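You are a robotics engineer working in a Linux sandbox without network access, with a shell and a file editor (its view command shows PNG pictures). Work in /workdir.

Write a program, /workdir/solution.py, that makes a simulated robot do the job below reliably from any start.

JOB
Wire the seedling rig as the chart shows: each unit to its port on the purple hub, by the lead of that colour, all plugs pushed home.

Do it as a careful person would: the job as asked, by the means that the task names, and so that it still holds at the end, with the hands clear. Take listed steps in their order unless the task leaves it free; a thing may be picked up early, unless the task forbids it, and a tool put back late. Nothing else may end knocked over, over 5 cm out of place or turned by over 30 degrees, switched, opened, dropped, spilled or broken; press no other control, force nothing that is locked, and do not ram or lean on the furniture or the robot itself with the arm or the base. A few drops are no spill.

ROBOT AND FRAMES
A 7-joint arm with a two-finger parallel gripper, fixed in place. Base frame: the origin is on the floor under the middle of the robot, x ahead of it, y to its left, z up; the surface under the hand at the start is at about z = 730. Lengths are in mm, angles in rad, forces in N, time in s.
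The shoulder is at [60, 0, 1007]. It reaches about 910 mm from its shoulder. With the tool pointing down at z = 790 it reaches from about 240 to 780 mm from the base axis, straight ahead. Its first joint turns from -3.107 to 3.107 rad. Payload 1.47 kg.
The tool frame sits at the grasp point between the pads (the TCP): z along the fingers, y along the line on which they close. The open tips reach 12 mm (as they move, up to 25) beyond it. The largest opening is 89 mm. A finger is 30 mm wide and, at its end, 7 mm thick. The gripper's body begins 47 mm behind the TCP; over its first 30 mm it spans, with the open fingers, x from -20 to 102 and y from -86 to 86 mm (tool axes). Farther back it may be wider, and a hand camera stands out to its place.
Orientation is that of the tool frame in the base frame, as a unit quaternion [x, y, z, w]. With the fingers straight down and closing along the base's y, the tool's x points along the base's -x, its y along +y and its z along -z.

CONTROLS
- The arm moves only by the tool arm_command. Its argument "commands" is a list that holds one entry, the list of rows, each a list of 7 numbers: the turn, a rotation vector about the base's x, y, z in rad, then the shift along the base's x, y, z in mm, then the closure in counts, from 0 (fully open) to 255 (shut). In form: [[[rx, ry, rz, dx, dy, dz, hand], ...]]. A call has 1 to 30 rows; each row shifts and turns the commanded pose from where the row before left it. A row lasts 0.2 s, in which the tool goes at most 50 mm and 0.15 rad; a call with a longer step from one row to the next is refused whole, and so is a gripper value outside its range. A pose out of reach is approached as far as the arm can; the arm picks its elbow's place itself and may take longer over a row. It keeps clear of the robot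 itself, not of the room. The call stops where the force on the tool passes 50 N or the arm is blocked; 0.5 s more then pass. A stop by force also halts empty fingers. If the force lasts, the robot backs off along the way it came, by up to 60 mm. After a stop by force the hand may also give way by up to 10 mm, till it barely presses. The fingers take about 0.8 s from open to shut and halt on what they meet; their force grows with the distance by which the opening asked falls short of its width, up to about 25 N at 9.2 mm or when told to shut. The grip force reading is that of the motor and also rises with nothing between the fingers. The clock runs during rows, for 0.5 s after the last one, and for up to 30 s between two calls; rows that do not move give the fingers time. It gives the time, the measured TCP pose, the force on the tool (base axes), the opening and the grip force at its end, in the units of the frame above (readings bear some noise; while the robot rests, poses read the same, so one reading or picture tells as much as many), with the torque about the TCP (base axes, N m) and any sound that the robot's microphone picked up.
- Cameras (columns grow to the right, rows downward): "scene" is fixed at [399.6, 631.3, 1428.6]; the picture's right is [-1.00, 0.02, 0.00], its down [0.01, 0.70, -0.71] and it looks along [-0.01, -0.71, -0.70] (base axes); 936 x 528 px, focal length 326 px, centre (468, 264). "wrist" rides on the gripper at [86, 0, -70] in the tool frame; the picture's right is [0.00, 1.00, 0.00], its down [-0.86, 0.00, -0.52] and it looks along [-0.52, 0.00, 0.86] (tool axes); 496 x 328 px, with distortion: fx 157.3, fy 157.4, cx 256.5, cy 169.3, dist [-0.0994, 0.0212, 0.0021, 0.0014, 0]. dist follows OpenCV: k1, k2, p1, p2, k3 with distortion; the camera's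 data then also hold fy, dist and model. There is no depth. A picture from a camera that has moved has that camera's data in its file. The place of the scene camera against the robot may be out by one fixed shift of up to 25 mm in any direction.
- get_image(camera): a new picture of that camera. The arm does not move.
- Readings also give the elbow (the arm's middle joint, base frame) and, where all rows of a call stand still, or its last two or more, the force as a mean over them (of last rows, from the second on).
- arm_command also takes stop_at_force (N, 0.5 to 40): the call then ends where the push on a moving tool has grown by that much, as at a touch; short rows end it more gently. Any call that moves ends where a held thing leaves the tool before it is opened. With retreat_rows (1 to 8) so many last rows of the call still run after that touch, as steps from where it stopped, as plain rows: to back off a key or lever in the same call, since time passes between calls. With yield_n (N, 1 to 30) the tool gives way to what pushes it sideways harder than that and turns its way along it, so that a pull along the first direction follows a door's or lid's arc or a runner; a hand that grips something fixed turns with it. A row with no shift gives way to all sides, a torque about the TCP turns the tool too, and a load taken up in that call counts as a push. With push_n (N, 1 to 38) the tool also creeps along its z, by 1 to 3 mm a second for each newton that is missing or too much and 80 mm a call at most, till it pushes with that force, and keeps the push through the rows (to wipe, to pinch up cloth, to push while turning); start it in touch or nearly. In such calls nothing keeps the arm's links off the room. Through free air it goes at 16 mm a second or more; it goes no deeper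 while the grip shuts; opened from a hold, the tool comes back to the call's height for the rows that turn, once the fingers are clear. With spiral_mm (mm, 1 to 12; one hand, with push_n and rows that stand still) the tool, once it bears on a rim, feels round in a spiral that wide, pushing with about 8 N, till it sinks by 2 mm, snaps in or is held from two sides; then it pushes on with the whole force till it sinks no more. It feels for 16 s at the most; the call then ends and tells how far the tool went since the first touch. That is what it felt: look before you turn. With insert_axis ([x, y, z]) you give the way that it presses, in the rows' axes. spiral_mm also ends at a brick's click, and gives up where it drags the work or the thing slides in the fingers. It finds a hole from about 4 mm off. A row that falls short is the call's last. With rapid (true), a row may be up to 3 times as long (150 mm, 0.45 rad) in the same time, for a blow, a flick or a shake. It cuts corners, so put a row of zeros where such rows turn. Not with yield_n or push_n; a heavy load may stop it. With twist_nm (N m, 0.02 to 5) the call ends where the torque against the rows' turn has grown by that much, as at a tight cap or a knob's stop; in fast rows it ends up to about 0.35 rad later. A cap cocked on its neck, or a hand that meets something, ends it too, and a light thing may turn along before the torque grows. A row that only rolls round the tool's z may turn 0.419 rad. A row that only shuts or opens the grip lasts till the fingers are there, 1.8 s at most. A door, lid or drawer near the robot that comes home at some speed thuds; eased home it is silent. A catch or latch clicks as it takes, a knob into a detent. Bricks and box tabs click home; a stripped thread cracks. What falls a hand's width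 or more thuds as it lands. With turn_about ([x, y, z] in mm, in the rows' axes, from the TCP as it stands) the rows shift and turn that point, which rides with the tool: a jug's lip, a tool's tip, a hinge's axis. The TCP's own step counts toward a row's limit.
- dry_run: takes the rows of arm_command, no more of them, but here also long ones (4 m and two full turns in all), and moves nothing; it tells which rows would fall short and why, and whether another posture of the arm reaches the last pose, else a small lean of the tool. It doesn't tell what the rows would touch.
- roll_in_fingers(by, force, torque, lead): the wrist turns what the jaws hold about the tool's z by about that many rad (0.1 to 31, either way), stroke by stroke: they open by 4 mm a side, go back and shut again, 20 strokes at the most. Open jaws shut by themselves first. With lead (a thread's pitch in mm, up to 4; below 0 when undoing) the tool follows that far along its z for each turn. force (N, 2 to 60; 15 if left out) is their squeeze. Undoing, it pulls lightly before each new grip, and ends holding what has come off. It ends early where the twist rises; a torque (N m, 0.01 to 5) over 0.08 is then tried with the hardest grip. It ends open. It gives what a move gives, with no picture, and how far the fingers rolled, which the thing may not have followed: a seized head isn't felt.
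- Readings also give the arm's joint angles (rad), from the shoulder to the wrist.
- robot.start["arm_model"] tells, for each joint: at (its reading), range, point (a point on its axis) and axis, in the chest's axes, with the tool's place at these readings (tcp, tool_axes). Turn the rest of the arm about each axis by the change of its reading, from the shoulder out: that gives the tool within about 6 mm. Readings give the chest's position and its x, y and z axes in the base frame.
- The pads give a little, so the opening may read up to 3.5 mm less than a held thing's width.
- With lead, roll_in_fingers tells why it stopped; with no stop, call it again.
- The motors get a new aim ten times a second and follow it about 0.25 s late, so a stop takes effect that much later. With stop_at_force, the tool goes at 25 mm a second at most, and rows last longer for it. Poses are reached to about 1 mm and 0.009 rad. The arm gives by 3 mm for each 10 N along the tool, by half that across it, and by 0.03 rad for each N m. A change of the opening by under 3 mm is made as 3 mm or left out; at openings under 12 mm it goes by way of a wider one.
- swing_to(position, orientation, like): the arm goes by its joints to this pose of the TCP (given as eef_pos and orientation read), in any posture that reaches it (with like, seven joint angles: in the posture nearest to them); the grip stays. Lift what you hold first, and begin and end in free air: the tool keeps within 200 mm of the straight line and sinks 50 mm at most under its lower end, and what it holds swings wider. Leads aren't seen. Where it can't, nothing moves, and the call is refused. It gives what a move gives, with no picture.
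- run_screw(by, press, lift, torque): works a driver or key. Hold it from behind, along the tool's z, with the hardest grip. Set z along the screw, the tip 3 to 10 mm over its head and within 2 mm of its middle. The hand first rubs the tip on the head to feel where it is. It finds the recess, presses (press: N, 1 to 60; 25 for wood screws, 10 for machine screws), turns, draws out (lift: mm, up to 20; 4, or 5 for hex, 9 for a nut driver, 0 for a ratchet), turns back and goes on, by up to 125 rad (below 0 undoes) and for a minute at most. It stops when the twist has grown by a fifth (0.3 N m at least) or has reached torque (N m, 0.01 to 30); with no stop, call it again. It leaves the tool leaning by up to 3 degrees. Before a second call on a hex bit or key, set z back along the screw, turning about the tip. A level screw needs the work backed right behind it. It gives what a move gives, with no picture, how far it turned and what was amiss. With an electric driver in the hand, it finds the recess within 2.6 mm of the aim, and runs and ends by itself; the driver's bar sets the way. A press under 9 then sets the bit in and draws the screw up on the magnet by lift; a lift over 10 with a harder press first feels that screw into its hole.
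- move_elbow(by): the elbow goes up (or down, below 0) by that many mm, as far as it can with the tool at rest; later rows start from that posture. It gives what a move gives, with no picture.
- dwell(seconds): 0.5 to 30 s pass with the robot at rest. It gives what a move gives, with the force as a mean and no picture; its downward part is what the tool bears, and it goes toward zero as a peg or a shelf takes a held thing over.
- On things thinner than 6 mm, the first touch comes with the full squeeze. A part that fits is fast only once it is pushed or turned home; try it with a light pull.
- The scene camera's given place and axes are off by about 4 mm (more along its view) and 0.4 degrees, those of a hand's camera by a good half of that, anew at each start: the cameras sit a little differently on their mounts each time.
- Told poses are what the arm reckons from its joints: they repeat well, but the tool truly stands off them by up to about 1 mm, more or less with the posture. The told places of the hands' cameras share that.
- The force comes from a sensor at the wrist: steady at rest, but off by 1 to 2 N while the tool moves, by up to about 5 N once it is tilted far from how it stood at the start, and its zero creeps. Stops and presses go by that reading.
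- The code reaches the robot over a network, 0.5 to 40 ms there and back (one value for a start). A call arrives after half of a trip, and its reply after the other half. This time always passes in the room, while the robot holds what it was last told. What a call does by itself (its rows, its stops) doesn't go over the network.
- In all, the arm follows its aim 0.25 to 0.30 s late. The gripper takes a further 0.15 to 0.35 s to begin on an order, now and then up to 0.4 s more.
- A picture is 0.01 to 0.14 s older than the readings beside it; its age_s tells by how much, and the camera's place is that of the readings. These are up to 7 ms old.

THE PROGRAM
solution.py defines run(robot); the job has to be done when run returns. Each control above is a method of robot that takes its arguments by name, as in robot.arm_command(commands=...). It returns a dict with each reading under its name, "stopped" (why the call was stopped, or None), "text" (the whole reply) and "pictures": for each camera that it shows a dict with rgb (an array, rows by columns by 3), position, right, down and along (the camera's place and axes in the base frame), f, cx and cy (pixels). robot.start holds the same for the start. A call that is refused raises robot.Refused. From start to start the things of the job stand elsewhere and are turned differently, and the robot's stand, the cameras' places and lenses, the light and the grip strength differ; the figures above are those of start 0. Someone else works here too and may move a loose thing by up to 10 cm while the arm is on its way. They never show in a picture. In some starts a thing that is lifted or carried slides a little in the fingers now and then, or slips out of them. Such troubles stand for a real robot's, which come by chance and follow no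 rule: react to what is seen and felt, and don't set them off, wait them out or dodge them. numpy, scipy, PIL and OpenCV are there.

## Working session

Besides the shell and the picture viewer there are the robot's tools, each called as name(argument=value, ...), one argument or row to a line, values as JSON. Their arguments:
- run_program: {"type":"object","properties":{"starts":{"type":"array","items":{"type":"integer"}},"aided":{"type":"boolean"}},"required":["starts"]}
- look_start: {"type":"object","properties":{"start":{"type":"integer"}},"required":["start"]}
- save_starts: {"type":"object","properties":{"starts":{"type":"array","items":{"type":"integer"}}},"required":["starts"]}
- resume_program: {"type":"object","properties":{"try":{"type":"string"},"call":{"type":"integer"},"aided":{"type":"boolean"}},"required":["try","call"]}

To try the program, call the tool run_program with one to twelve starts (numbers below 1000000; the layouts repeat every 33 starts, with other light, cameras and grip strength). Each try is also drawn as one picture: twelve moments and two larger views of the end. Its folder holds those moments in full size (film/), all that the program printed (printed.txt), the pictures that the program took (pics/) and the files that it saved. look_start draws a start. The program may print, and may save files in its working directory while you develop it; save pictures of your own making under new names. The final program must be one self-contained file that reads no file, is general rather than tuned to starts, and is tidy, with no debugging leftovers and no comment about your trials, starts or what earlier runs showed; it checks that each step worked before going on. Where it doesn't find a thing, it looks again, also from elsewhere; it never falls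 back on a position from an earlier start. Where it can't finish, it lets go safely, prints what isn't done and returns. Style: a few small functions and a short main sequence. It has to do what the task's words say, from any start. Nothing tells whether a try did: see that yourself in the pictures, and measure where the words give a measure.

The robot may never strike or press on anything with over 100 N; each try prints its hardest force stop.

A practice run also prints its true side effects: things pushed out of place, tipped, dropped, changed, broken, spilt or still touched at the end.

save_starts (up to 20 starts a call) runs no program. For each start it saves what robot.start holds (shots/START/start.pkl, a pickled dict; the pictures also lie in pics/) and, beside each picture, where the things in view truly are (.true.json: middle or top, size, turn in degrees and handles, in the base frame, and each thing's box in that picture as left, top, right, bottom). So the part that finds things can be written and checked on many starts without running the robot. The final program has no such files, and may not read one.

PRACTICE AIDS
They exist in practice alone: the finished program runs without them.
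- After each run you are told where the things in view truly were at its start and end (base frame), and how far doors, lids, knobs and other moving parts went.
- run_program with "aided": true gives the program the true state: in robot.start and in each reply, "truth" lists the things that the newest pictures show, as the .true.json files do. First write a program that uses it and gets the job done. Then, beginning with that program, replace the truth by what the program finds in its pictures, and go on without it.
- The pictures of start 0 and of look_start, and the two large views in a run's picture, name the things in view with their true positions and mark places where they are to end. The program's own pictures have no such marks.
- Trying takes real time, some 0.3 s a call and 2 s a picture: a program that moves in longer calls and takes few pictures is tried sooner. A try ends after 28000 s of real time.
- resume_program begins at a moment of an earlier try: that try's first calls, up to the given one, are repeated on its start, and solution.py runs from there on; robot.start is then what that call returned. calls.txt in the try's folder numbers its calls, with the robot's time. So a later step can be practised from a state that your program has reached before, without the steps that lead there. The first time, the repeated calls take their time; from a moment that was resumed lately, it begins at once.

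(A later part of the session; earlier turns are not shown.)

```bash
cd /workdir; cat src/30_rig.py src/40_see.py src/dev.py; ls v; ls runs | tail -20
```

```text
class View:
    """A picture and its camera. The mount is a turn and a shift of the camera, in its own axes."""

    def __init__(self, picture, origin, frame, mount):
        self.picture, self.rgb = picture, np.asarray(picture["rgb"], np.float32)
        axes = frame.T @ np.column_stack([picture[name] for name in ("right", "down", "along")])
        self.place = (np.array(picture["position"]) - origin) @ frame + axes @ mount[3:]
        self.axes = axes @ turn(mount[:3])

    def project(self, points):
        """The column and the row at which each point shows."""
        lens, seen = self.picture, (points - self.place) @ self.axes
        depth = np.maximum(seen[..., 2], 1e-3)
        x, y = np.clip(seen[..., 0] / depth, -9, 9), np.clip(seen[..., 1] / depth, -9, 9)
        k1, k2, p1, p2, k3 = lens.get("dist", np.zeros(5))
        r = x * x + y * y
        scale = 1 + r * (k1 + r * (k2 + r * k3))
        return (lens["cx"] + lens["f"] * (x * scale + 2 * p1 * x * y + p2 * (r + 2 * x * x)),
                lens["cy"] + lens.get("fy", lens["f"]) * (y * scale + 2 * p2 * x * y + p1 * (r + 2 * y * y)))

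    def sample(self, image, points):
        """What an image of this view holds at a two-way table of points."""
        columns, rows = self.project(points)
        return cv2.remap(image, columns.astype(np.float32), rows.astype(np.float32), cv2.INTER_LINEAR)


def grid(centre, half_x, half_y, pitch):
    x, y = (pitch * np.arange(-int(half / pitch), int(half / pitch) + 1) for half in (half_x, half_y))
    return np.stack(np.broadcast_arrays(x[:, None], y[None], 0.0), -1) + centre


def shades(rgb):
    """Red over green, blue over green and lightness, as logarithms."""
    red, green, blue = np.moveaxis(np.log(rgb + 8), -1, 0)
    return np.stack([red - green, blue - green, (red + green + blue) / 3], -1)


def evenly(mask):
    return (mask / mask.sum()).astype(np.float32)


def spot_rig(picture):
    """The (score, origin, yaw) of the best match for the purple hub with its ports and the units behind."""
    view, points = View(picture, BENCH_Z * UP, np.eye(3), np.zeros(6)), grid([400, 100, DECK], 500, 700, 4)
    red, green, blue = np.moveaxis(np.log(view.sample(view.rgb, points) + 12), -1, 0)
    purple = np.clip((np.minimum(blue - green, 2 * (red - green)) - 0.05) / 0.2, 0, 1)
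    light = (red + green + blue) / 3
    light = np.clip((light - cv2.GaussianBlur(light, (0, 0), 5)) / 0.4, -1, 1)
    best = (0.0, None, None)
    for yaw in np.radians(np.arange(-90, 120, 2)):
        x, y, _ = np.moveaxis(grid([0, 0, 0], 220, 220, 4) @ turn(yaw * UP), -1, 0)
        to_port = np.hypot(x, np.min([np.abs(y - port[1]) for port in PORTS.values()], 0))
        units = (np.abs(x - 97) < 30) & (np.min([np.abs(y - unit[1]) for unit in UNITS.values()], 0) < 22)
        hub, inner, outer = ((np.abs(x + 9) < 27 + rim) & (np.abs(y) < 140 + rim) for rim in (0, 14, 32))
        hub, ports = hub & (to_port > 15), evenly(to_port < 11)
        score = (cv2.filter2D(purple, -1, evenly(hub) - evenly(outer & ~inner) - ports / 2)
                 + cv2.filter2D(light, -1, (ports - evenly(hub & (x > -12)) + evenly(units)) / 2))
        if score.max() > best[0]:
            best = (score.max(), points.reshape(-1, 3)[score.argmax()] + (BENCH_Z - DECK) * UP, yaw)
    return best


def find_rig(arm):
    """Put the arm's frame roughly on the rig: a match counts once a look from above it agrees."""
    score, origin, yaw = max(map(spot_rig, arm.robot.start["pictures"].values()), key=lambda match: match[0])
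    for bearing in (0.4, 1.0, -0.3, 0.7, 0.1, 1.4):
        if score < 0.6:
            origin, yaw = BENCH_Z * UP + 450 * toward(bearing), bearing
        arm.set_frame(origin, yaw)
        score, origin, yaw = spot_rig(look_at(arm, (-60, 0), 350, (0, 0.5, -0.5)).picture)
        if score > 0.6 and np.linalg.norm(origin - arm.origin) < 30:
            arm.set_frame(origin, yaw)
            return
    raise Trouble("the rig was not found")


def spot_holes(view, radius):
    """Each socket whose dark hole shows within a radius of its place, with the hole's pixel."""
    for socket in SOCKETS.values():
        points = grid(socket, radius + 12, radius + 12, 0.4)
        grey = np.log(view.sample(view.rgb, points).mean(2) + 8)
        dark = cv2.GaussianBlur(grey, (0, 0), 1.5 / 0.4)
        ring = np.min([np.roll(dark, (int(15 * np.cos(a)), int(15 * np.sin(a))), (0, 1))
                       for a in np.arange(8) * np.pi / 4], 0)
        depth = np.where(np.linalg.norm(points - socket, axis=2) < radius, ring - dark, 0)
        if depth.max() > 0.12:
            weight = np.maximum(depth - 0.6 * depth.max(), 0)
            yield socket, np.array(view.project(np.tensordot(weight, points, 2) / weight.sum()))


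def measure_rig(arm):
    """Fit the rig's place and the hand camera's mount to the sockets, seen from all sides."""
    pictures = []
    for y, heading in ((0, 0.0), (90, 1.3), (90, 2.6), (-90, -1.3), (-90, -2.6)):
        try:
            pictures.append(look_at(arm, (45, y), 240, heading + np.array([0, -0.3, 0.3])).picture)
        except Trouble:
            continue
    origin, yaw = arm.origin, arm.chain.yaw

    def views(fit):
        return [View(picture, origin + fit[:3], turn((yaw + fit[3]) * UP), fit[4:]) for picture in pictures]

    def misses(fit, holes):
        return np.concatenate([np.array(view.project(socket)) - pixel
                               for view, found in zip(views(fit), holes) for socket, pixel in found])

    fit, spread = np.zeros(10), np.array([30, 30, 0.5, 0.1, 0.01, 0.01, 0.01, 4, 4, 4])
    for radius in (12, 12, 5, 3):
        holes = [list(spot_holes(view, radius)) for view in views(fit)]
        if sum(map(len, holes)) < 12:
            raise Trouble("too few sockets show")
        fit = least_squares(lambda f: np.r_[misses(f, holes) / 0.3, f / spread], fit, loss="soft_l1", x_scale=spread).x
    note("calib", len(pictures), sum(map(len, holes)), np.round(fit, 4).tolist(), np.percentile(np.abs(misses(fit, holes)), [50, 90]).round(2))  # DEV
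    if np.median(np.abs(misses(fit, holes))) > 0.6:
        raise Trouble("the sockets don't fit the rig")
    bench = views(fit)[0].sample(pictures[0]["rgb"], grid([-90, 0, 0], 25, 250, 4))
    arm.mount, arm.tint = fit[4:], np.median(shades(np.float32(bench[bench.any(2)])), 0)
    arm.set_frame(origin + fit[:3], yaw + fit[3])


class Sight:
    """A picture of the hand camera, read for leads."""

    def __init__(self, arm, view):
        self.view, self.hand = view, (arm.place, arm.axes, arm.width)
        seen = shades(view.rgb) - arm.tint
        around = cv2.medianBlur(np.uint8(np.clip(128 + 50 * seen, 0, 255)), 23) / 50 - 128 / 50
        self.clutter = np.float32(np.clip(np.linalg.norm((seen - around) * (1, 1, 0.6), axis=2) / 0.12 - 1, 0, 1))
        self.vivid = {name: np.clip((seen[..., :2] @ hue / np.dot(hue, hue) - floor) / (1 - floor), 0, 1.1)
                      for name, (*hue, floor) in HUES.items()}
        self.vivid["green"] *= self.vivid["blue"] < 0.2
        grey = 0.4 * self.vivid.pop("grey")
        self.maps = dict(self.vivid, white=grey + 1.8 * seen[..., 2], black=grey - 0.8 * seen[..., 2])

    def shows(self, points):
        """Which points lie in the picture and not behind the hand."""
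        place, axes, width = self.hand
        eye, rays = (self.view.place - place) @ axes, (points - self.view.place) @ axes
        shows = self.view.sample(np.ones_like(self.view.rgb[..., 0]), points) > 0.99
        for x in (HALF_PAD + 2, 0, -HALF_PAD):
            _, y, z = np.moveaxis(eye + rays * ((x - eye[0]) / np.minimum(rays[..., :1], -1e-3)), -1, 0)
            off = np.abs(y) - width / 2
            shows &= ~((z < TIP + 3) & (off > -2) & (off < 16 + 0.75 * (TIP - z)) | (z < -38) & (np.abs(y) < 90))
        return shows

    def behind(self, place, socket):
        """Whether a place shows behind a plug that stands in a socket."""
        ray, eye = place - self.view.place, self.view.place
        return any(np.linalg.norm(eye + ray * (z - eye[2]) / ray[2] - (*socket[:2], z)) < 14 for z in (45, 55, 65))

    def mess(self, place, heading, ahead, aside):
        """How much (0 to 1) of some strips of bench about a place is covered, or can't be seen."""
        points = np.array([[place + a * toward(heading) + b * toward(heading + np.pi / 2) for a in ahead] for b in aside])
        points[..., 2] -= 3
        return np.where(self.shows(points), self.view.sample(self.clutter, points), 0.1).mean()

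    def read(self, colour, points):
        """How much the points look like a lead (1 above the bench), and which of them tell."""
        others = np.max([image for name, image in self.vivid.items() if name != colour], 0)
        seen, other = (self.view.sample(np.float32(image), points) for image in (self.maps[colour], others))
        return seen, self.shows(points) & (other < (0.2 if colour in ("white", "black") else 0.3 + seen))

    def match(self, colour, places, ways, bare=False):
        """How well (up to 1) a plug, or a bare cord, fits with its middle at each place and pointing along each way."""
        ahead, aside, _ = grid([-6, 0, 0], 27, 12, 1.5).reshape(-1, 3).T
        half = np.interp(ahead, (-BODY / 2 - RELIEF, -BODY / 2 - 1, -BODY / 2 + 1), (2.2, 4.2, RADIUS))
        inside = CORD - np.abs(aside) if bare else np.minimum(half - np.abs(aside), BODY / 2 - ahead)
        shape = np.clip(0.5 + inside / 2.5, 0, 1)
        across = np.cross(ways, places - self.view.place)
        across /= np.linalg.norm(across, axis=1)[:, None]
        points = places[:, None] + ahead[:, None] * ways[:, None] + aside[:, None] * across[:, None]
        seen, tells = self.read(colour, points)
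        weight = tells * np.where((ahead > BODY / 2 + 1) & (np.abs(aside) < 3.5), 0.1, 1.0) + 1e-6
        weight /= weight.sum(1, keepdims=True)
        seen, model = (part - (weight * part).sum(1, keepdims=True) for part in (seen, shape))
        both, own = (weight * seen * model).sum(1), (weight * model * model).sum(1) + 1e-6
        likeness = both / np.sqrt(own * ((weight * seen * seen).sum(1) + 1e-6))
        body = (np.abs(ahead) < BODY / 2 + 3) & (np.abs(aside) < RADIUS)
        return likeness * np.clip(both / own / 0.6, 0, 1) * np.clip(tells[:, body].mean(1) / 0.8, 0, 1)

    def best_of(self, colour, place, step, headings):
        trials = list(itertools.product(grid(place, step, step, step).reshape(-1, 3), headings))
        scores = self.match(colour, np.array([spot for spot, _ in trials]), np.array([toward(h) for _, h in trials]))
        return Plug(*trials[scores.argmax()], scores.max())

    def fit(self, colour, place):
        """The lying plug that fits best near a place."""
        rough, fits = self.best_of(colour, place, 3.0, np.arange(20) * np.pi / 10), []
        for plug in (rough, rough._replace(heading=rough.heading + np.pi)):
            for step in (3.0, 3.0, 1.5, 1.5, 0.8, 0.4):
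                plug = self.best_of(colour, plug.place, step, wrap(plug.heading + step * np.array([0, -0.05, 0.05])))
            fits.append(plug)
        plug = max(fits, key=lambda plug: plug.score)
        spine = plug.place + np.linspace(-30, 20, 11)[None, :, None] * toward(plug.heading)
        return plug._replace(score=plug.score * (0.5 + 0.5 * self.shows(spine).mean()))

    def peaks(self, colour, centre, reach, width):
        """Where within reach of a centre something of a lead's colour and about a width lies, plainest first."""
        points = grid(centre, reach + 20, reach + 20, 2)
        points[..., 2] = ground(points) + width / 2
        seen, tells = self.read(colour, points)
        blur = lambda image, by: cv2.GaussianBlur(np.float32(image), (0, 0), by * width / 12)
        bump = blur(seen * tells, 2.2) / (blur(tells, 2.2) + 0.02) - blur(seen * tells, 7) / (blur(tells, 7) + 0.02)
        x, y, _ = np.moveaxis(points, -1, 0)
        bump *= tells & (x > -200) & (x < 155) & (np.abs(y - 20) < 580) & (np.hypot(x - centre[0], y - centre[1]) < reach)
        peaks = (bump == cv2.dilate(bump, np.ones((7, 7)))) & (bump > 0.15) & (ground(points, 10) < DECK)
        return points[peaks][np.argsort(-bump[peaks])]

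    def plugs(self, colour, centre, reach):
        """The plugs of a lead that lie within reach of a centre, best first."""
        found, peaks = [], self.peaks(colour, centre, reach, 2 * RADIUS)[:10]
        for plug in sorted((self.fit(colour, place) for place in peaks), key=lambda plug: -plug.score):
            if plug.score > 0.82 and all(np.linalg.norm(plug.place - other.place) > 11 for other in found):
                found.append(plug)
        return found

    def cords(self, colour, centre, reach):
        """Stretches of a lead's cord that lie by themselves, each as a plug that would lie on it, best first."""
        found, headings = [], np.arange(24) * np.pi / 12
        for place in self.peaks(colour, centre, reach, 2 * CORD)[:60]:
            scores = self.match(colour, np.tile(place, (24, 1)), np.array([toward(h) for h in headings]), True)
            place, heading = place + (RADIUS - CORD) * UP, headings[scores.argmax()]
            score = scores.max() - self.mess(place, heading, range(-15, 16, 3), (-16, -9, 9, 16))
            if scores.max() > 0.55 and score > 0.3:
                found += [Plug(place, wrap(heading + by), score) for by in (0, np.pi)]
        return sorted(found, key=lambda cord: -cord.score)
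import pickle, time, traceback
LOG = []
T0 = time.time()
def note(*a):
    with open("log.txt", "a") as f:
        print(*a, file=f)
def fmt(p):
    return f"({p.place[0]:.1f},{p.place[1]:.1f},{p.place[2]:.0f} h{p.heading:.2f} s{p.score:.2f})"
class Spy:
    def __init__(s, robot):
        s.r = robot; s.start = robot.start; s.Refused = robot.Refused; s.n = 0; s.truth = robot.start.get("truth"); s.last = robot.start
    def __getattr__(s, name):
        def call(**k):
            s.n += 1
            if time.time() - T0 > 3600: raise RuntimeError("dev time cap")
            try:
                r = getattr(s.r, name)(**k)
            except s.Refused as e:
                note(f"  #{s.n} {name} REFUSED", e); raise
            s.truth = r.get("truth", s.truth)
            if name == "get_image":
                LOG.append(dict(n=s.n, cam=k["camera"], pic=r["pictures"][k["camera"]], truth=r.get("truth"), state={a: b for a, b in s.last.items() if a not in ("pictures", "truth")}))
                note(f"  #{s.n} pic {k['camera']} {len(LOG)-1}", r.get("heard", ""))
            elif name != "dry_run":
                s.last = r
                opts = {a: b for a, b in k.items() if a not in ("commands", "position", "orientation", "like")}
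                note(f"  #{s.n} {name[:5]}", len(k["commands"][0]) if "commands" in k else "", opts or "", "t", r["clock"], "real", round(time.time() - T0), r["eef_pos"], "F", r.get("mean force", r["ft_force"]), "w", r["grip_width"], "q", [round(v, 2) for v in r["joint angles"]], r.get("heard", ""), (r["stopped"] or "")[:110])
                if r.get("heard") or (r["stopped"] and "stop_at_force" not in k): note(f"EVENT #{s.n}", r.get("heard", ""), (r["stopped"] or "")[:160])
            return r
        return call
def truth_near(arm, colour, place):
    out = []
    for t in arm.robot.truth or []:
        if t["name"].endswith((colour or "") + " plug"):
            c = (np.array(t["centre"]) - arm.origin) @ arm.frame
            out.append((np.linalg.norm(c - place), f"true({c[0]:.1f},{c[1]:.1f},{c[2]:.1f} h{wrap(np.radians(t.get('yaw', 0) + 90) - arm.chain.yaw):.2f} tilt{t.get('tilt')})"))
    return min(out)[1] if out and min(out)[0] < 70 else ""
def plugs_of(arm, colour=""):
    return [(t["name"].split()[0], (np.array(t["centre"]) - arm.origin) @ arm.frame, wrap(np.radians(t.get('yaw', 0) + 90) - arm.chain.yaw), t.get("tilt", 0))
            for t in arm.robot.truth or [] if t["name"].endswith(colour + " plug")]
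def truth_all(arm, colour):
    return " ".join(f"T({c[0]:.0f},{c[1]:.0f},{c[2]:.0f} t{t})" for _, c, h, t in plugs_of(arm, colour) if t > 10 or c[2] > 56)
def truth_high(arm):
    return " ".join(f"{n}({c[0]:.0f},{c[1]:.0f},{c[2]:.0f} t{t})" for n, c, h, t in plugs_of(arm) if c[2] > 12 and (t > 10 or c[2] > 58 or c[2] < 45))
def truth_held(arm, home, depth):
    name = min(SOCKETS, key=lambda n: np.linalg.norm(SOCKETS[n][:2] - home[:2]))
    want = SOCKETS[name] + (arm.place - home[:3]) + ((BODY + RELIEF + depth) / 2 - depth) * UP
    for n, c, h, t in plugs_of(arm):
        if np.linalg.norm(c - want) < 20:
            e = c - want
            return f"err(a{e @ toward(home[3]):.1f} b{e @ toward(home[3] + np.pi / 2):.1f} z{e[2]:.1f} tilt{t} dir{wrap(h - home[3]):.1f})"
    return ""
ARMS = []
_init = Arm.__init__
def _new(self, robot):
    _init(self, robot); ARMS.append(self)
Arm.__init__ = _new
_run = run
def run(robot):
    spy = Spy(robot)
    try:
        _run(spy)
    except Exception:
        note(traceback.format_exc()); print("EXC")
    arm = ARMS[0]
    pickle.dump(dict(log=LOG, origin=arm.origin, frame=arm.frame, mount=arm.mount, tint=arm.tint), open("data.pkl", "wb"))
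a.png
b.png
bad.sh
cols.py
crop.py
cross.py
data.py
det.py
exp_head.py
fake.py
fing.py
geo.py
hand.py
hubs.pkl
lay.py
lg.sh
lib0.py
mont.py
o1.txt
o2.txt
ortho.py
ov.py
pl.sh
scenes0.png
scenes12.png
scenes18.png
scenes24.png
scenes30.png
scenes6.png
seat.py
show.py
sum.sh
t1.py
t10.py
t11.py
t12.py
t13.py
t14.py
t2.py
t3.py
t4.py
t5.py
t6.py
t7.py
t8.py
t9.py
traps.py
traps.txt
tri.py
zoom.py
013_start24
013_start3
013_start30
013_start31
013_start5
013_start7
014_start1
015_start1
016_start0
016_start1
016_start12
016_start14
016_start15
016_start21
016_start24
016_start3
016_start30
016_start31
016_start5
016_start7
```

```bash
cd /workdir; cat v/bad.sh v/sum.sh v/lg.sh v/pl.sh v/show.py v/zoom.py v/seat.py v/exp_head.py; ls runs/016_start7 | head
```

```text
#!/bin/bash
# only the attempts that were not clean
for r in "$@"; do echo "== $r"; v/sum.sh $r | awk '{n=gsub(/\|/,"|")} NF&&(/sweep|T:|MEND|DRAG|DRAW|EXC|LOST|thud|stopped|press/ || n>1){print}' | sed -E 's/err\(a([-0-9.]+) b[-0-9.]+ z[-0-9.]+ (tilt[0-9]+) dir[-0-9.]+\)/\2/g; s/\[#[0-9]+ /[/g; s/ m0\.0 / /; s/regrip /rg/g; s/nudge /n/g; s/( s0){3,}/ s0+/g' | cut -c1-${W:-420}; done
#!/bin/bash
# one line per attempt
grep -v "^  #" /workdir/runs/$1/log.txt | awk '
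/^(PLAN|SHIFT|DRAW|MEND|DRAG)/{flush(); gsub(/\.[0-9],/,","); gsub(/ s[01]\.[0-9]*\)/,")"); gsub(/,6 h/," h"); sub(/PLAN /,""); sub(/lean /,"L"); sub(/mess /,"m"); sub(/ land /," @"); printf "\n%s", $0; next}
/^tap/{nt++; next}
/^push/{np++; gsub(/[][,]/,""); lf=$NF; F=$9; next}
/^hover/{flush(); $1="";$3="";$4=""; gsub(/  +/," "); printf " |%s", $0; next}
/^deck/{printf " d%s", $2; nt=0; next}
/^(TROUBLE|LOST)/{flush(); $2=""; sub(/TROUBLE /,"T:"); printf " %s", substr($0,1,34); next}
/^(sweep|nudge|regrip|cord|higher)/{flush(); printf " %s %s", $1, $2; if($NF=="True") printf "!"; next}
/^Traceback/{printf " EXC"}
/^press/{flush(); printf " press w%s", $3; next}
/^EVENT/{flush(); printf " [%s %s]", $2, $3; next}
/^search/{flush(); if ($0 ~ /\[\]/) printf " s0"; next}
function flush(){ if(nt) printf " t%d", nt; if(np) printf " p%d(%s,F%s)", np, lf, F; nt=0; np=0}
END{flush(); print ""}'
#!/bin/bash
# condensed log: v/lg.sh run [pattern]
awk '/^  #/{n=$1; next} /^push/{gsub(/[][,]/,""); np++; lp=sprintf("(%d pushes, left %s F %s)",np,$NF,$9); p=1; next} /^tap/{gsub(/[][,]/,""); t=t sprintf("%.1f ",-$4); p=1; next} {if(p){print "   taps " t lp; t="";lp="";np=0}; p=0; print n, substr($0,1,150)}' /workdir/runs/$1/log.txt | grep -v "${2:-XXXX}"
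#!/bin/bash
# push log after the n-th hover: v/pl.sh RUN picidx
awk -v k="$2" '/^hover/{on=($2==k)} /^(PLAN|SHIFT|search|OVERVIEW|DRAW)/{on=0} on&&/^push/{gsub(/[][,]/,""); printf "%s:(%s %s %s) ", $NF,$7,$8,$9; next} on&&!/^  #/{print ""; printf "%s ", substr($0,1,110)}END{print ""}' /workdir/runs/$1/log.txt
import pickle,sys,cv2,numpy as np
run=sys.argv[1]; idx=[int(a) for a in sys.argv[3:]]; cols=int(sys.argv[2])
D=pickle.load(open(f'/workdir/runs/{run}/data.pkl','rb'))
ims=[]
for i in idx or range(len(D['log'])):
    im=np.ascontiguousarray(D['log'][i]['pic']['rgb'][...,::-1]).astype(np.uint8)
    if im.shape[1]!=496: im=cv2.resize(im,(496,328))
    cv2.putText(im,f"{i} #{D['log'][i]['n']}",(3,14),0,0.5,(255,0,255),1); ims.append(im)
while len(ims)%cols: ims.append(np.zeros_like(ims[0]))
cv2.imwrite('/workdir/v/a.png',np.vstack([np.hstack(ims[i:i+cols]) for i in range(0,len(ims),cols)]))
import pickle,sys,cv2,numpy as np
sys.path.insert(0,'/workdir')
import final as S
# zoom.py RUN:idx:SOCKET ...
ims=[]
for a in sys.argv[1:]:
    run,i,n=a.split(':'); D=pickle.load(open(f'/workdir/runs/{run}/data.pkl','rb')); e=D['log'][int(i)]
    v=S.View(e['pic'],D['origin'],D['frame'],D['mount'] if e['cam']=='wrist' else np.zeros(6))
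    c,r=v.project(S.SOCKETS[n]+[0,0,8]); h=40
    im=cv2.getRectSubPix(np.ascontiguousarray(e['pic']['rgb'][...,::-1]).astype(np.uint8),(2*h,2*h),(float(c),float(r)))
    im=cv2.resize(im,(330,330),interpolation=cv2.INTER_CUBIC); cv2.putText(im,a[4:],(3,14),0,0.5,(255,0,255),1); ims.append(im)
while len(ims)%3: ims.append(np.zeros_like(ims[0]))
cv2.imwrite('/workdir/v/a.png',np.vstack([np.hstack(ims[i:i+3]) for i in range(0,len(ims),3)]))
import pickle,sys,numpy as np
sys.path.insert(0,'/workdir')
import final as S
d=pickle.load(open(f'runs/{sys.argv[1]}/data.pkl','rb'))
for i in map(int,sys.argv[2:]):
    e=d['log'][i]; out=[]
    for t in e['truth'] or []:
        if t['name'].endswith('plug'):
            c=(np.array(t['centre'])-d['origin'])@d['frame']
            n=min(S.SOCKETS,key=lambda n:np.linalg.norm(S.SOCKETS[n][:2]-c[:2]))
            if np.linalg.norm(S.SOCKETS[n][:2]-c[:2])<12 and c[2]<75: out.append(f"{n}:{t['name'].split()[0]} {np.round(c-S.SOCKETS[n],1).tolist()} t{t.get('tilt')}")
    print(i,e['n'],'; '.join(out))
import numpy as np
class R:
    def __init__(s, robot, closure):
        s.r=robot; s.s=robot.start; s.c=closure; s.heard=""
    @property
    def p(s): return np.array(s.s["eef_pos"])
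    @property
    def F(s): return np.array(s.s.get("mean force", s.s["ft_force"]))
    def rows(s, rows, tag="", **k):
        s.s=s.r.arm_command(commands=[[[*map(float,r), s.c] for r in rows]], **k)
        s.heard+=str(s.s.get("heard",""))
        if tag or s.s.get("heard") : print(tag, s.p.tolist(), "F", s.F.tolist(), "w", s.s["grip_width"], s.s.get("heard",""), (s.s["stopped"] or "")[:60])
    def sh(s, d, n=1, tag="", **k): s.rows([[0,0,0,*(np.array(d)/n)]]*n, tag, **k)
    def grip(s, w, tag="grip"):
        s.c=int(round(255*(1-w/89))); s.sh([0,0,0],1,tag)
    def truth(s, colour):
        t=s.r.get_image(camera="scene")["truth"]
        print("   truth", [(a["centre"],a.get("tilt"),a.get("yaw")) for a in t if a["name"]==colour+" plug" and np.linalg.norm(np.array(a["centre"])[:2]-s.p[:2])<40])
    def press(s, f, step=0.7):
        for _ in range(40):
            if s.F[2]>f or "snap" in s.heard: break
            s.sh([0,0,-step])
        s.sh([0,0,0],2,"pressed")
calls.txt
data.pkl
film
film.png
log.txt
pics
printed.txt
solution.py
```

```bash
cd /workdir; W=330 v/bad.sh 016_start0 016_start1 016_start3 016_start5 016_start7 016_start12
```

```text
== 016_start0
yellow A (-116,-184 h2.87) L52 @-150.0 | 21 tilt1 d-1.5 t1 p14(5.6,F16.6) [snap] p1(1.7,F10.4) LOST 
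DRAW OUT yellow A -150.0 True higher -0.3 [pop] | 24 tilt0 d0.1 t1 p16(6.3,F14.7) [snap] p1(2.3,F9.4)
black P2 (-130,389 h-2.18) L52 @150.0 T: the arm can't bring the plug th [thud]
== 016_start1
red SOIL (-130,-219 h2.96) L52 m0.12 @0 T: something lies under the finger
SHIFT red SOIL (-128,-221 h2.88) L17 m0.17 T: something lies under the finger LOST 
DRAW OUT red C 282.0 True higher 0.8 [pop] | 18 tilt0 d1.2 t1 p17(6.1,F14.2) [snap] p1(2.0,F9.4)
red SOIL (-87,272 h0.76) L58 m0.15 @0 T: something lies under the finger
green B (-137,255 h-3.12) L38 @326.0 | 40 tilt1 d-0.3 t1 p19(4.4,F20.2) n2.9 rg12.0 p13(4.7,F21.4) | 41 tilt2 d-0.2 sweep 10 t1 p20(3.4,F21.2) n2.5 rg12.0 p11(5.2,F20.2) | 42 tilt2 d-0.2 sweep 13 t1 p19(5.8,F22.4) n2.7 rg12.0 p10(3.2,F12.5) [snap] p1(3.0,F14.3)
green TANK (-86,408 h2.10) L58 m0.12 @0 T: something lies under the finger
green TANK (-133,336 h1.90) L58 @0 T: something lies under the finger LOST 
DRAW OUT green B 326.0 True higher 1.8 [pop] | 51 tilt1 d1.5 t1 p21(2.1,F17.4) [snap] p1(2.0,F19.8) n3.4 rg12.0 [pop] | 52 tilt1 d-0.3 sweep 10! t1 p25(3.5,F20.4) n3.1 rg12.0 p16(5.6,F22.2) | 53 tilt6 d-2.1 sweep 13! t17 p24(8.5,F20.5) n2.3 rg11.7 p17(5.7,F21.9) | 54 tilt1 d4.0 sweep 16 t11 p20(8.1,F22.2) n3.5 rg11.7 p17(5.8,F20
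MEND B press w7.3 p15(6.6,F17.6) [snap] p1(6.1,F17.5)
black P2 (-138,428 h2.61) L45 @150.0 T: the arm can't bring the plug th s0
== 016_start3
red SOIL (-94,266 h2.07) L52 m0.09 @0 T: something lies under the finger
yellow A (-128,-222 h2.71) L58 @-150.0 | 23 tilt1 d-1.7 t1 p18(3.4,F17.5) [snap] p1(2.8,F19.0) n3.7 rg12.0 [pop] | 24 tilt0 d0.7 sweep 10! t1 p13(6.0,F14.6) [snap] p1(1.9,F10.1) LOST 
DRAW OUT yellow A -150.0 True higher 0.1 [pop] | 27 tilt0 d-0.2 t1 p22(4.0,F21.4) n2.8 rg12.0 p16(5.9,F23.1) | 28 tilt1 d0.5 sweep 10 t3 p23(4.0,F13.9) [snap] p1(3.3,F16.9) n4.2 rg12.0 [pop] | 29 tilt1 d-1.4 sweep 13! t3 p17(5.9,F15.2) [snap] p1(3.2,F8.7)
yellow LIGHT (-111,-116 h-1.94) L52 @0 | 32 tilt1 d-0.2 t1 p18(5.4,F14.9) [snap] p1(1.4,F10.9) s0+ LOST 
DRAG green 44 (-58,254 h2.36) cord 2.9
blue D (-129,-119 h1.33) L58 @238.0 | 68 tilt3 d0.6 t1 p20(3.5,F20.3) n3.1 rg12.0 p13(5.5,F21.7) | 69 tilt5 d-0.4 sweep 10 t1 p19(6.5,F20.4) n2.5 rg12.0 p15(3.1,F20.8) | 70 tilt1 d0.3 sweep 13! t1 p18(4.0,F21.3) n2.7 rg12.0 p13(5.3,F21.1) | 71 tilt6 d0.2 sweep 16! t2 p17(8.5,F21.1) n3.0 rg12.0 p14(4.1,F21.2)
MEND D press w6.8 p13(9.0,F16.7) [snap] p1(8.4,F17.9)
black PUMP (-161,88 h2.03) L58 @0 | 88 tilt2 d-1.1 t5 p19(3.9,F18.8) [snap] p1(1.2,F17.8) n1.7 [pop] T: the pin is not in the hole
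MEND P2 press w6.1 p21(10.5,F30.5)
MEND AIR
MEND D press w6.5 p20(8.9,F30.8)
MEND FAN
MEND P1 press w5.5 p22(11.8,F31.8)
MEND TANK
MEND B press w5.5 p19(10.4,F31.2)
MEND LIGHT
MEND A press w5.5 p23(9.1,F31.5)
MEND SOIL
MEND C press w2.9 p19(13.2,F30.7)
black PUMP (-120,74 h1.61) L58 @0 | 91 tilt14 d1.6 t14 p26(6.5,F20.4) n1.7 T: the pin is not in the hole
== 016_start5
yellow A (-70,-255 h2.92) L52 @-150.0 | 19 tilt1 d-0.7 t1 p14(5.9,F13.6) [snap] p1(2.1,F8.1) s0+ LOST 
DRAW OUT yellow A -150.0 True higher 0.3 [pop] | 25 tilt1 d0.4 t1 p15(6.3,F13.6) [snap] p1(2.4,F8.4) LOST 
DRAW OUT yellow A -150.0 True higher -0.1 [pop] | 28 tilt1 d0.3 t3 p14(6.3,F14.9) [snap] p1(3.0,F8.3)
green TANK (-88,-277 h-1.92) L52 @0 | 41 tilt2 d-1.1 t1 p19(3.7,F16.6) [snap] p1(2.5,F16.7) n3.9 rg12.0 [pop] | 42 tilt2 d0.4 sweep 10 t1 p18(5.8,F19.7) [snap] p1(1.5,F14.0) s0
black P2 (-146,364 h-3.12) L58 @150.0 | 65 tilt1 d-0.2 t1 p12(6.2,F14.1) [snap] p1(2.5,F8.4) s0+ LOST 
DRAW OUT black P2 150.0 True higher -0.2 [pop] | 71 tilt2 d0.7 t3 p17(4.5,F20.9) n3.2 rg12.0 p14(5.7,F20.8) | 72 tilt1 d0.5 sweep 10 t3 p19(6.2,F14.2) [snap] p1(2.4,F9.0) s0+ LOST 
DRAW OUT black P2 150.0 True higher 0.3 [pop] | 78 tilt1 d0.5 t2 p20(4.5,F20.9) n3.0 rg12.0 p16(5.7,F22.3) | 79 tilt1 d0.6 sweep 10! t5 p20(4.4,F21.5) n3.9 rg12.0 p6(6.0,F6.2) [snap] p1(5.7,F9.8) LOST 
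DRAW OUT black P2 150.0 True higher 0.2 [pop] | 82 tilt2 d1.9 t5 p14(6.4,F13.6) [snap] p1(2.4,F8.6) LOST 
DRAW OUT black P2 150.0 True higher 0.4 [pop] | 85 tilt1 d0.6 t3 p23(3.6,F20.3) n3.0 rg12.0 p13(5.5,F21.0) | 86 tilt1 d0.6 sweep 10 t7 p14(6.4,F14.8) [snap] p1(3.0,F9.7) LOST 
DRAW OUT black P2 150.0 True higher -0.5 [pop] | 89 tilt1 d0.7 t1 p18(4.6,F21.4) n3.5 rg12.0 p15(5.7,F21.3) | 90 tilt1 d0.6 sweep 10 t3 p19(4.1,F20.7) n3.4 rg12.0 p6(6.3,F7.9) [snap] p1(5.8,F8.3) LOST 
DRAW OUT black P2 150.0 True higher 0.5 [pop] | 93 tilt1 d1.5 t3 p11(6.7,F14.0) [snap] p1(2.5,F8.0)
== 016_start7
red SOIL (-118,327 h2.22) L58 @0 | 14 tilt7 d1.6 t2 p19(7.8,F20.5) n3.2 rg11.9 p14(4.4,F21.4) | 15 tilt4 d2.5 sweep 10 t1 p16(8.7,F20.0) n3.4 rg11.9 p14(5.0,F20.3) | 16 tilt6 d2.9 sweep 13 t1 p19(8.5,F20.3) n2.8 rg11.9 p15(4.8,F20.8) | 17 tilt5 d3.3 sweep 16! t1 p19(8.8,F21.4) n2.9 rg11.9 p15(4.3,F21.9)
MEND SOIL
MEND SOIL
MEND SOIL
MEND SOIL
MEND SOIL
MEND SOIL
MEND SOIL
white FAN (-107,244 h1.90) L52 m0.01 @0 | 43 tilt2 d2.1 t2 p22(2.9,F20.9) n1.7 T: the pin is not in the hole
MEND SOIL
white FAN (-106,230 h2.83) L52 m0.02 @0 | 46 tilt18 d4.0 t5 p42(4.9,F20.2) n4.6 rg0.0 T: the plug did not stay in the so
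MEND FAN
MEND SOIL
MEND FAN
MEND SOIL
blue AIR (-86,-249 h-1.90) L52 @0 T: something lies under the finger
MEND FAN
MEND SOIL
MEND FAN
MEND SOIL
blue AIR (-153,-238 h-2.20) L52 @0 T: something lies under the finger
MEND FAN
MEND SOIL LOST 
DRAW OUT blue D 238.0 True higher 0.2 [pop] | 60 tilt2 d0.1 t7 p15(5.8,F15.6) [snap] p1(2.1,F8.9)
MEND FAN
MEND SOIL
MEND FAN
MEND SOIL
black P2 (-89,427 h-2.99) L45 @150.0 T: the arm can't bring the plug th
MEND FAN
MEND SOIL
MEND FAN
MEND SOIL
MEND FAN
MEND SOIL
DRAW OUT red SOIL -260.0 False T: the hand can't get at the socke
MEND FAN
MEND SOIL
DRAW OUT white FAN -260.0 False T: the hand can't get at the socke
MEND FAN
MEND SOIL
DRAW OUT red SOIL -260.0 False T: the hand can't get at the socke
MEND FAN
MEND SOIL
DRAW OUT white FAN -260.0 False T: the hand can't get at the socke
MEND FAN
MEND SOIL
== 016_start12
red SOIL (-135,336 h2.16) L58 m0.12 @0 T: something lies under the finger
yellow A (-97,-239 h-2.79) L52 @-150.0 | 23 tilt4 d-0.0 t10 p44(0.1,F20.5) n-0.1 T: the pin is not in the hole
green TANK (-103,-271 h-1.96) L52 @0 | 38 tilt2 d1.9 t1 p20(3.4,F17.5) [snap] p1(2.4,F17.5) n3.7 rg11.9 [pop] | 39 tilt3 d-1.4 sweep 10 t1 p17(5.8,F15.7) [snap] p1(1.9,F10.0)
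white P1 (-95,-330 h-2.86) L58 m0.17 @194.0 T: something lies under the finger
white P1 (-81,-365 h-2.97) L52 m0.25 @194.0 T: something lies under the finger
blue AIR (-126,297 h2.07) L52 m0.01 @0 | 61 tilt1 d1.1 t1 p15(3.4,F13.8) [snap] p1(3.2,F16.0) n4.8 rg11.9 [pop] | 62 tilt2 d-0.9 sweep 10 t1 p14(5.9,F14.1) [snap] p1(2.3,F7.7)
black P2 (-66,487 h3.01) L30 @150.0 T: the arm can't bring the plug th
```

```bash
cd /workdir; python v/show.py 016_start1 3 40 41 42 51 52 53 54 55 56; cp v/a.png v/b.png;  python v/show.py 016_start3 3 68 69 70 71 72 73
```

```text
(no output)
```

View /workdir/v/b.png

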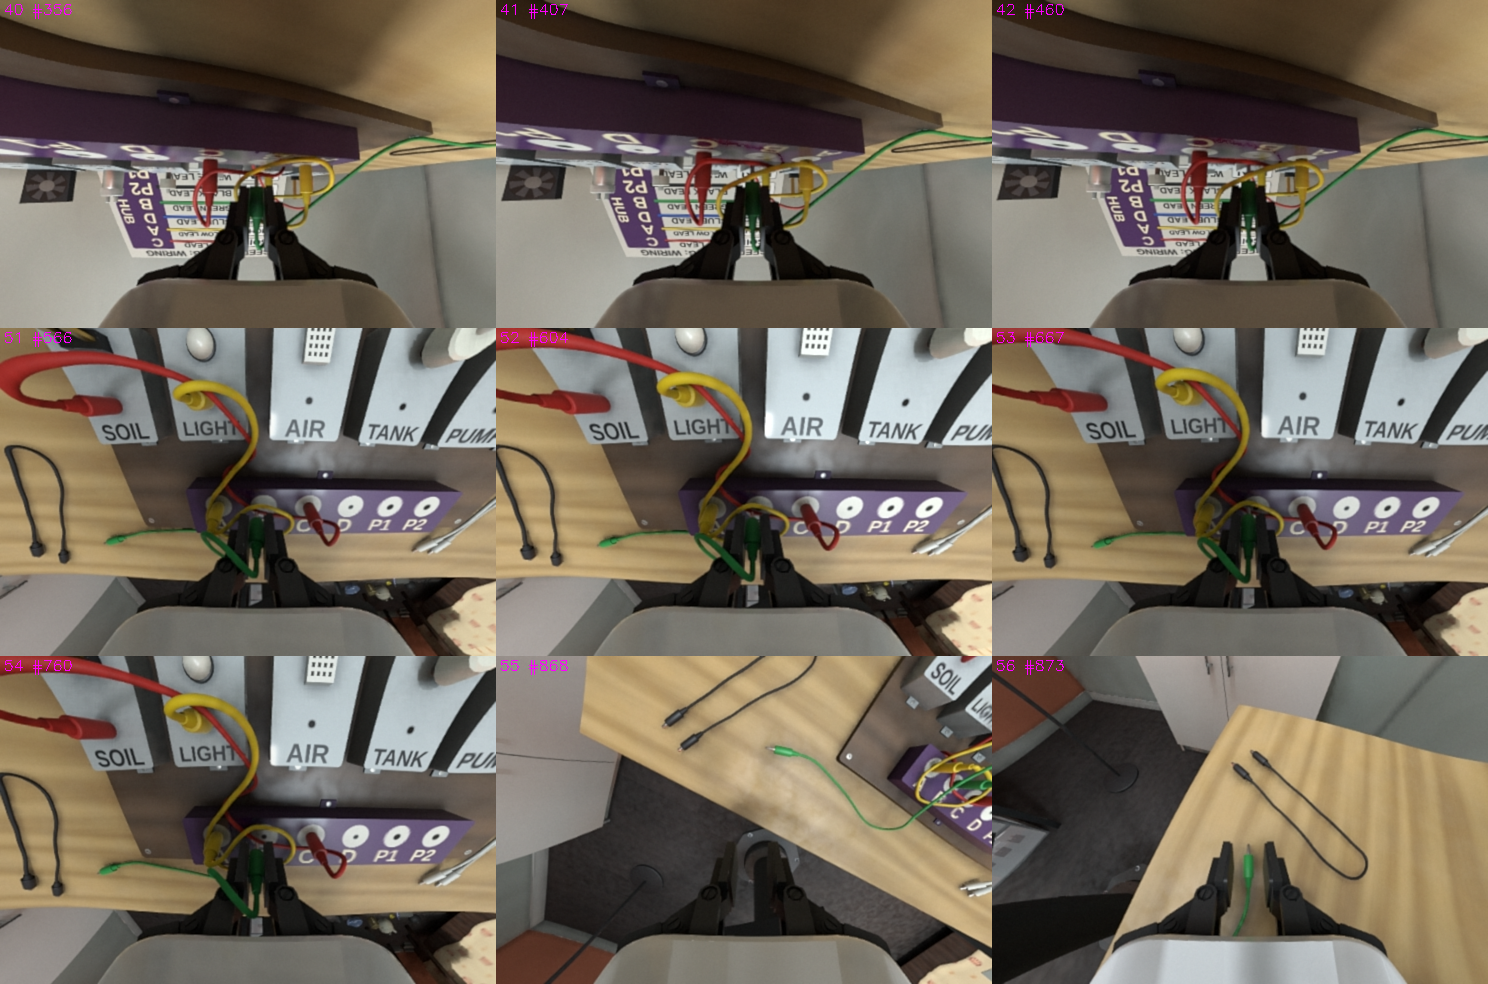

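View /workdir/v/a.png

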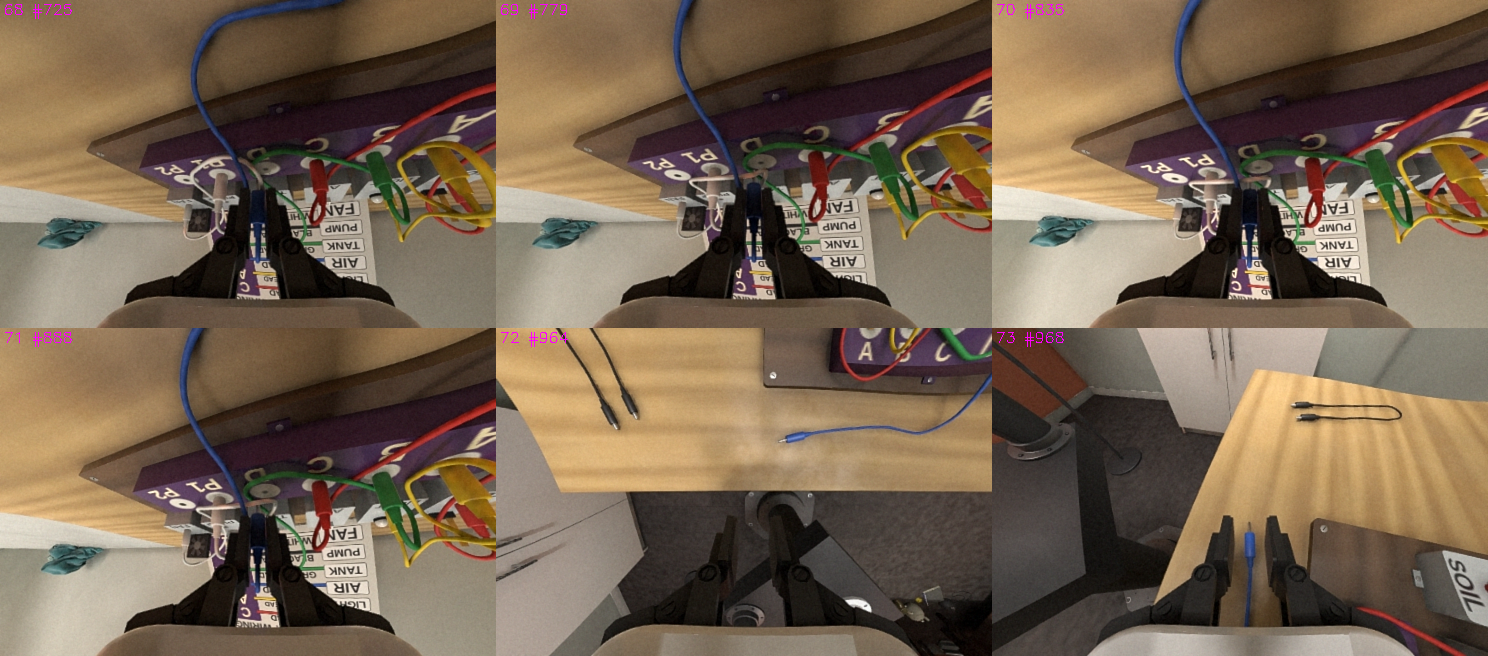

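```bash
cd /workdir; for r in 1 3 7 21 31; do echo == $r; grep -n "OVERVIEW" runs/016_start$r/log.txt | tail -2 | tr '\n' ' '; echo; done; W=330 v/bad.sh 016_start21 016_start24 016_start31 016_start14 016_start30 | grep -v "^MEND [A-Z0-9]*$"
```

```text
== 1
1890:OVERVIEW blue 76 2073:OVERVIEW black 89 
== 3
1623:OVERVIEW blue 75 2414:OVERVIEW black 95 
== 7
1825:OVERVIEW red 78 1838:OVERVIEW white 79 
== 21
1261:OVERVIEW blue 65 1418:OVERVIEW black 76 
== 31
1299:OVERVIEW blue 61 1452:OVERVIEW black 71 
== 016_start21
green TANK (-125,-265 h-2.31) L52 m0.43 @0 T: something lies under the finger
SHIFT green TANK (-126,-264 h-2.27) L17 m0.37 T: something lies under the finger LOST 
DRAW OUT green B 326.0 True higher 1.8 [pop] | 40 tilt1 d-0.4 t1 p17(6.0,F15.2) [snap] p1(2.2,F9.6)
white FAN (-131,230 h2.18) L52 @0 | 51  d-3.8 t23 p46(-0.7,F17.2) n-0.6 T: the pin is not in the hole
black P2 (-91,429 h-3.07) L52 @150.0 T: the arm can't bring the plug th
== 016_start24
red SOIL (-134,276 h1.90) L52 @0 | 14 tilt11 d0.2 t2 p21(5.6,F21.0) n2.1 rg0.0 T: the plug did not stay in the so
white FAN (-112,255 h2.18) L52 m0.28 @0 T: something lies under the finger
MEND SOIL s0
DRAW OUT red SOIL -260.0 False T: the hand can't get at the socke
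DRAW OUT red SOIL -260.0 False T: the hand can't get at the socke
== 016_start31
green B (-148,299 h2.83) L58 @326.0 | 29 tilt3 d0.9 t1 p22(0.5,F20.2) n4.4 rg12.0 p12(5.6,F24.0) | 30 tilt4 d-0.1 sweep 10 t1 p18(7.8,F21.5) n4.6 rg12.0 p13(4.2,F20.7) | 31 tilt5 d2.0 sweep 13 t2 p20(9.0,F20.5) n4.2 rg12.0 p13(4.6,F21.7) | 32 tilt6 d2.5 sweep 16 t1 p17(8.8,F22.8) n4.4 rg12.0 p12(4.4,F21.7)
MEND B press w7.2 p10(10.2,F15.5) [snap] p1(6.2,F10.9)
blue AIR (-102,313 h2.07) L52 m0.03 @0 | 57 tilt3 d0.0 t1 p23(0.7,F22.5) n4.3 rg11.6 p17(5.4,F22.9) T: the hand is not where it was se
== 016_start14
blue D (-130,-120 h2.14) L52 @238.0 | 45 tilt1 d-0.1 t1 p19(0.8,F23.3) n3.8 rg12.0 p9(5.3,F20.8) | 46 tilt0 d0.3 sweep 10 t1 p12(6.3,F13.0) [snap] p1(3.3,F8.1)
== 016_start30
red C (-108,209 h2.71) L38 @282.0 | 11 tilt1 d-0.9 t1 p14(5.5,F15.2) [snap] p1(2.2,F15.6) n3.8 rg12.1 [pop] | 12 tilt2 d-1.9 sweep 10 t1 p13(5.7,F14.2) [snap] p1(1.9,F7.7)
```

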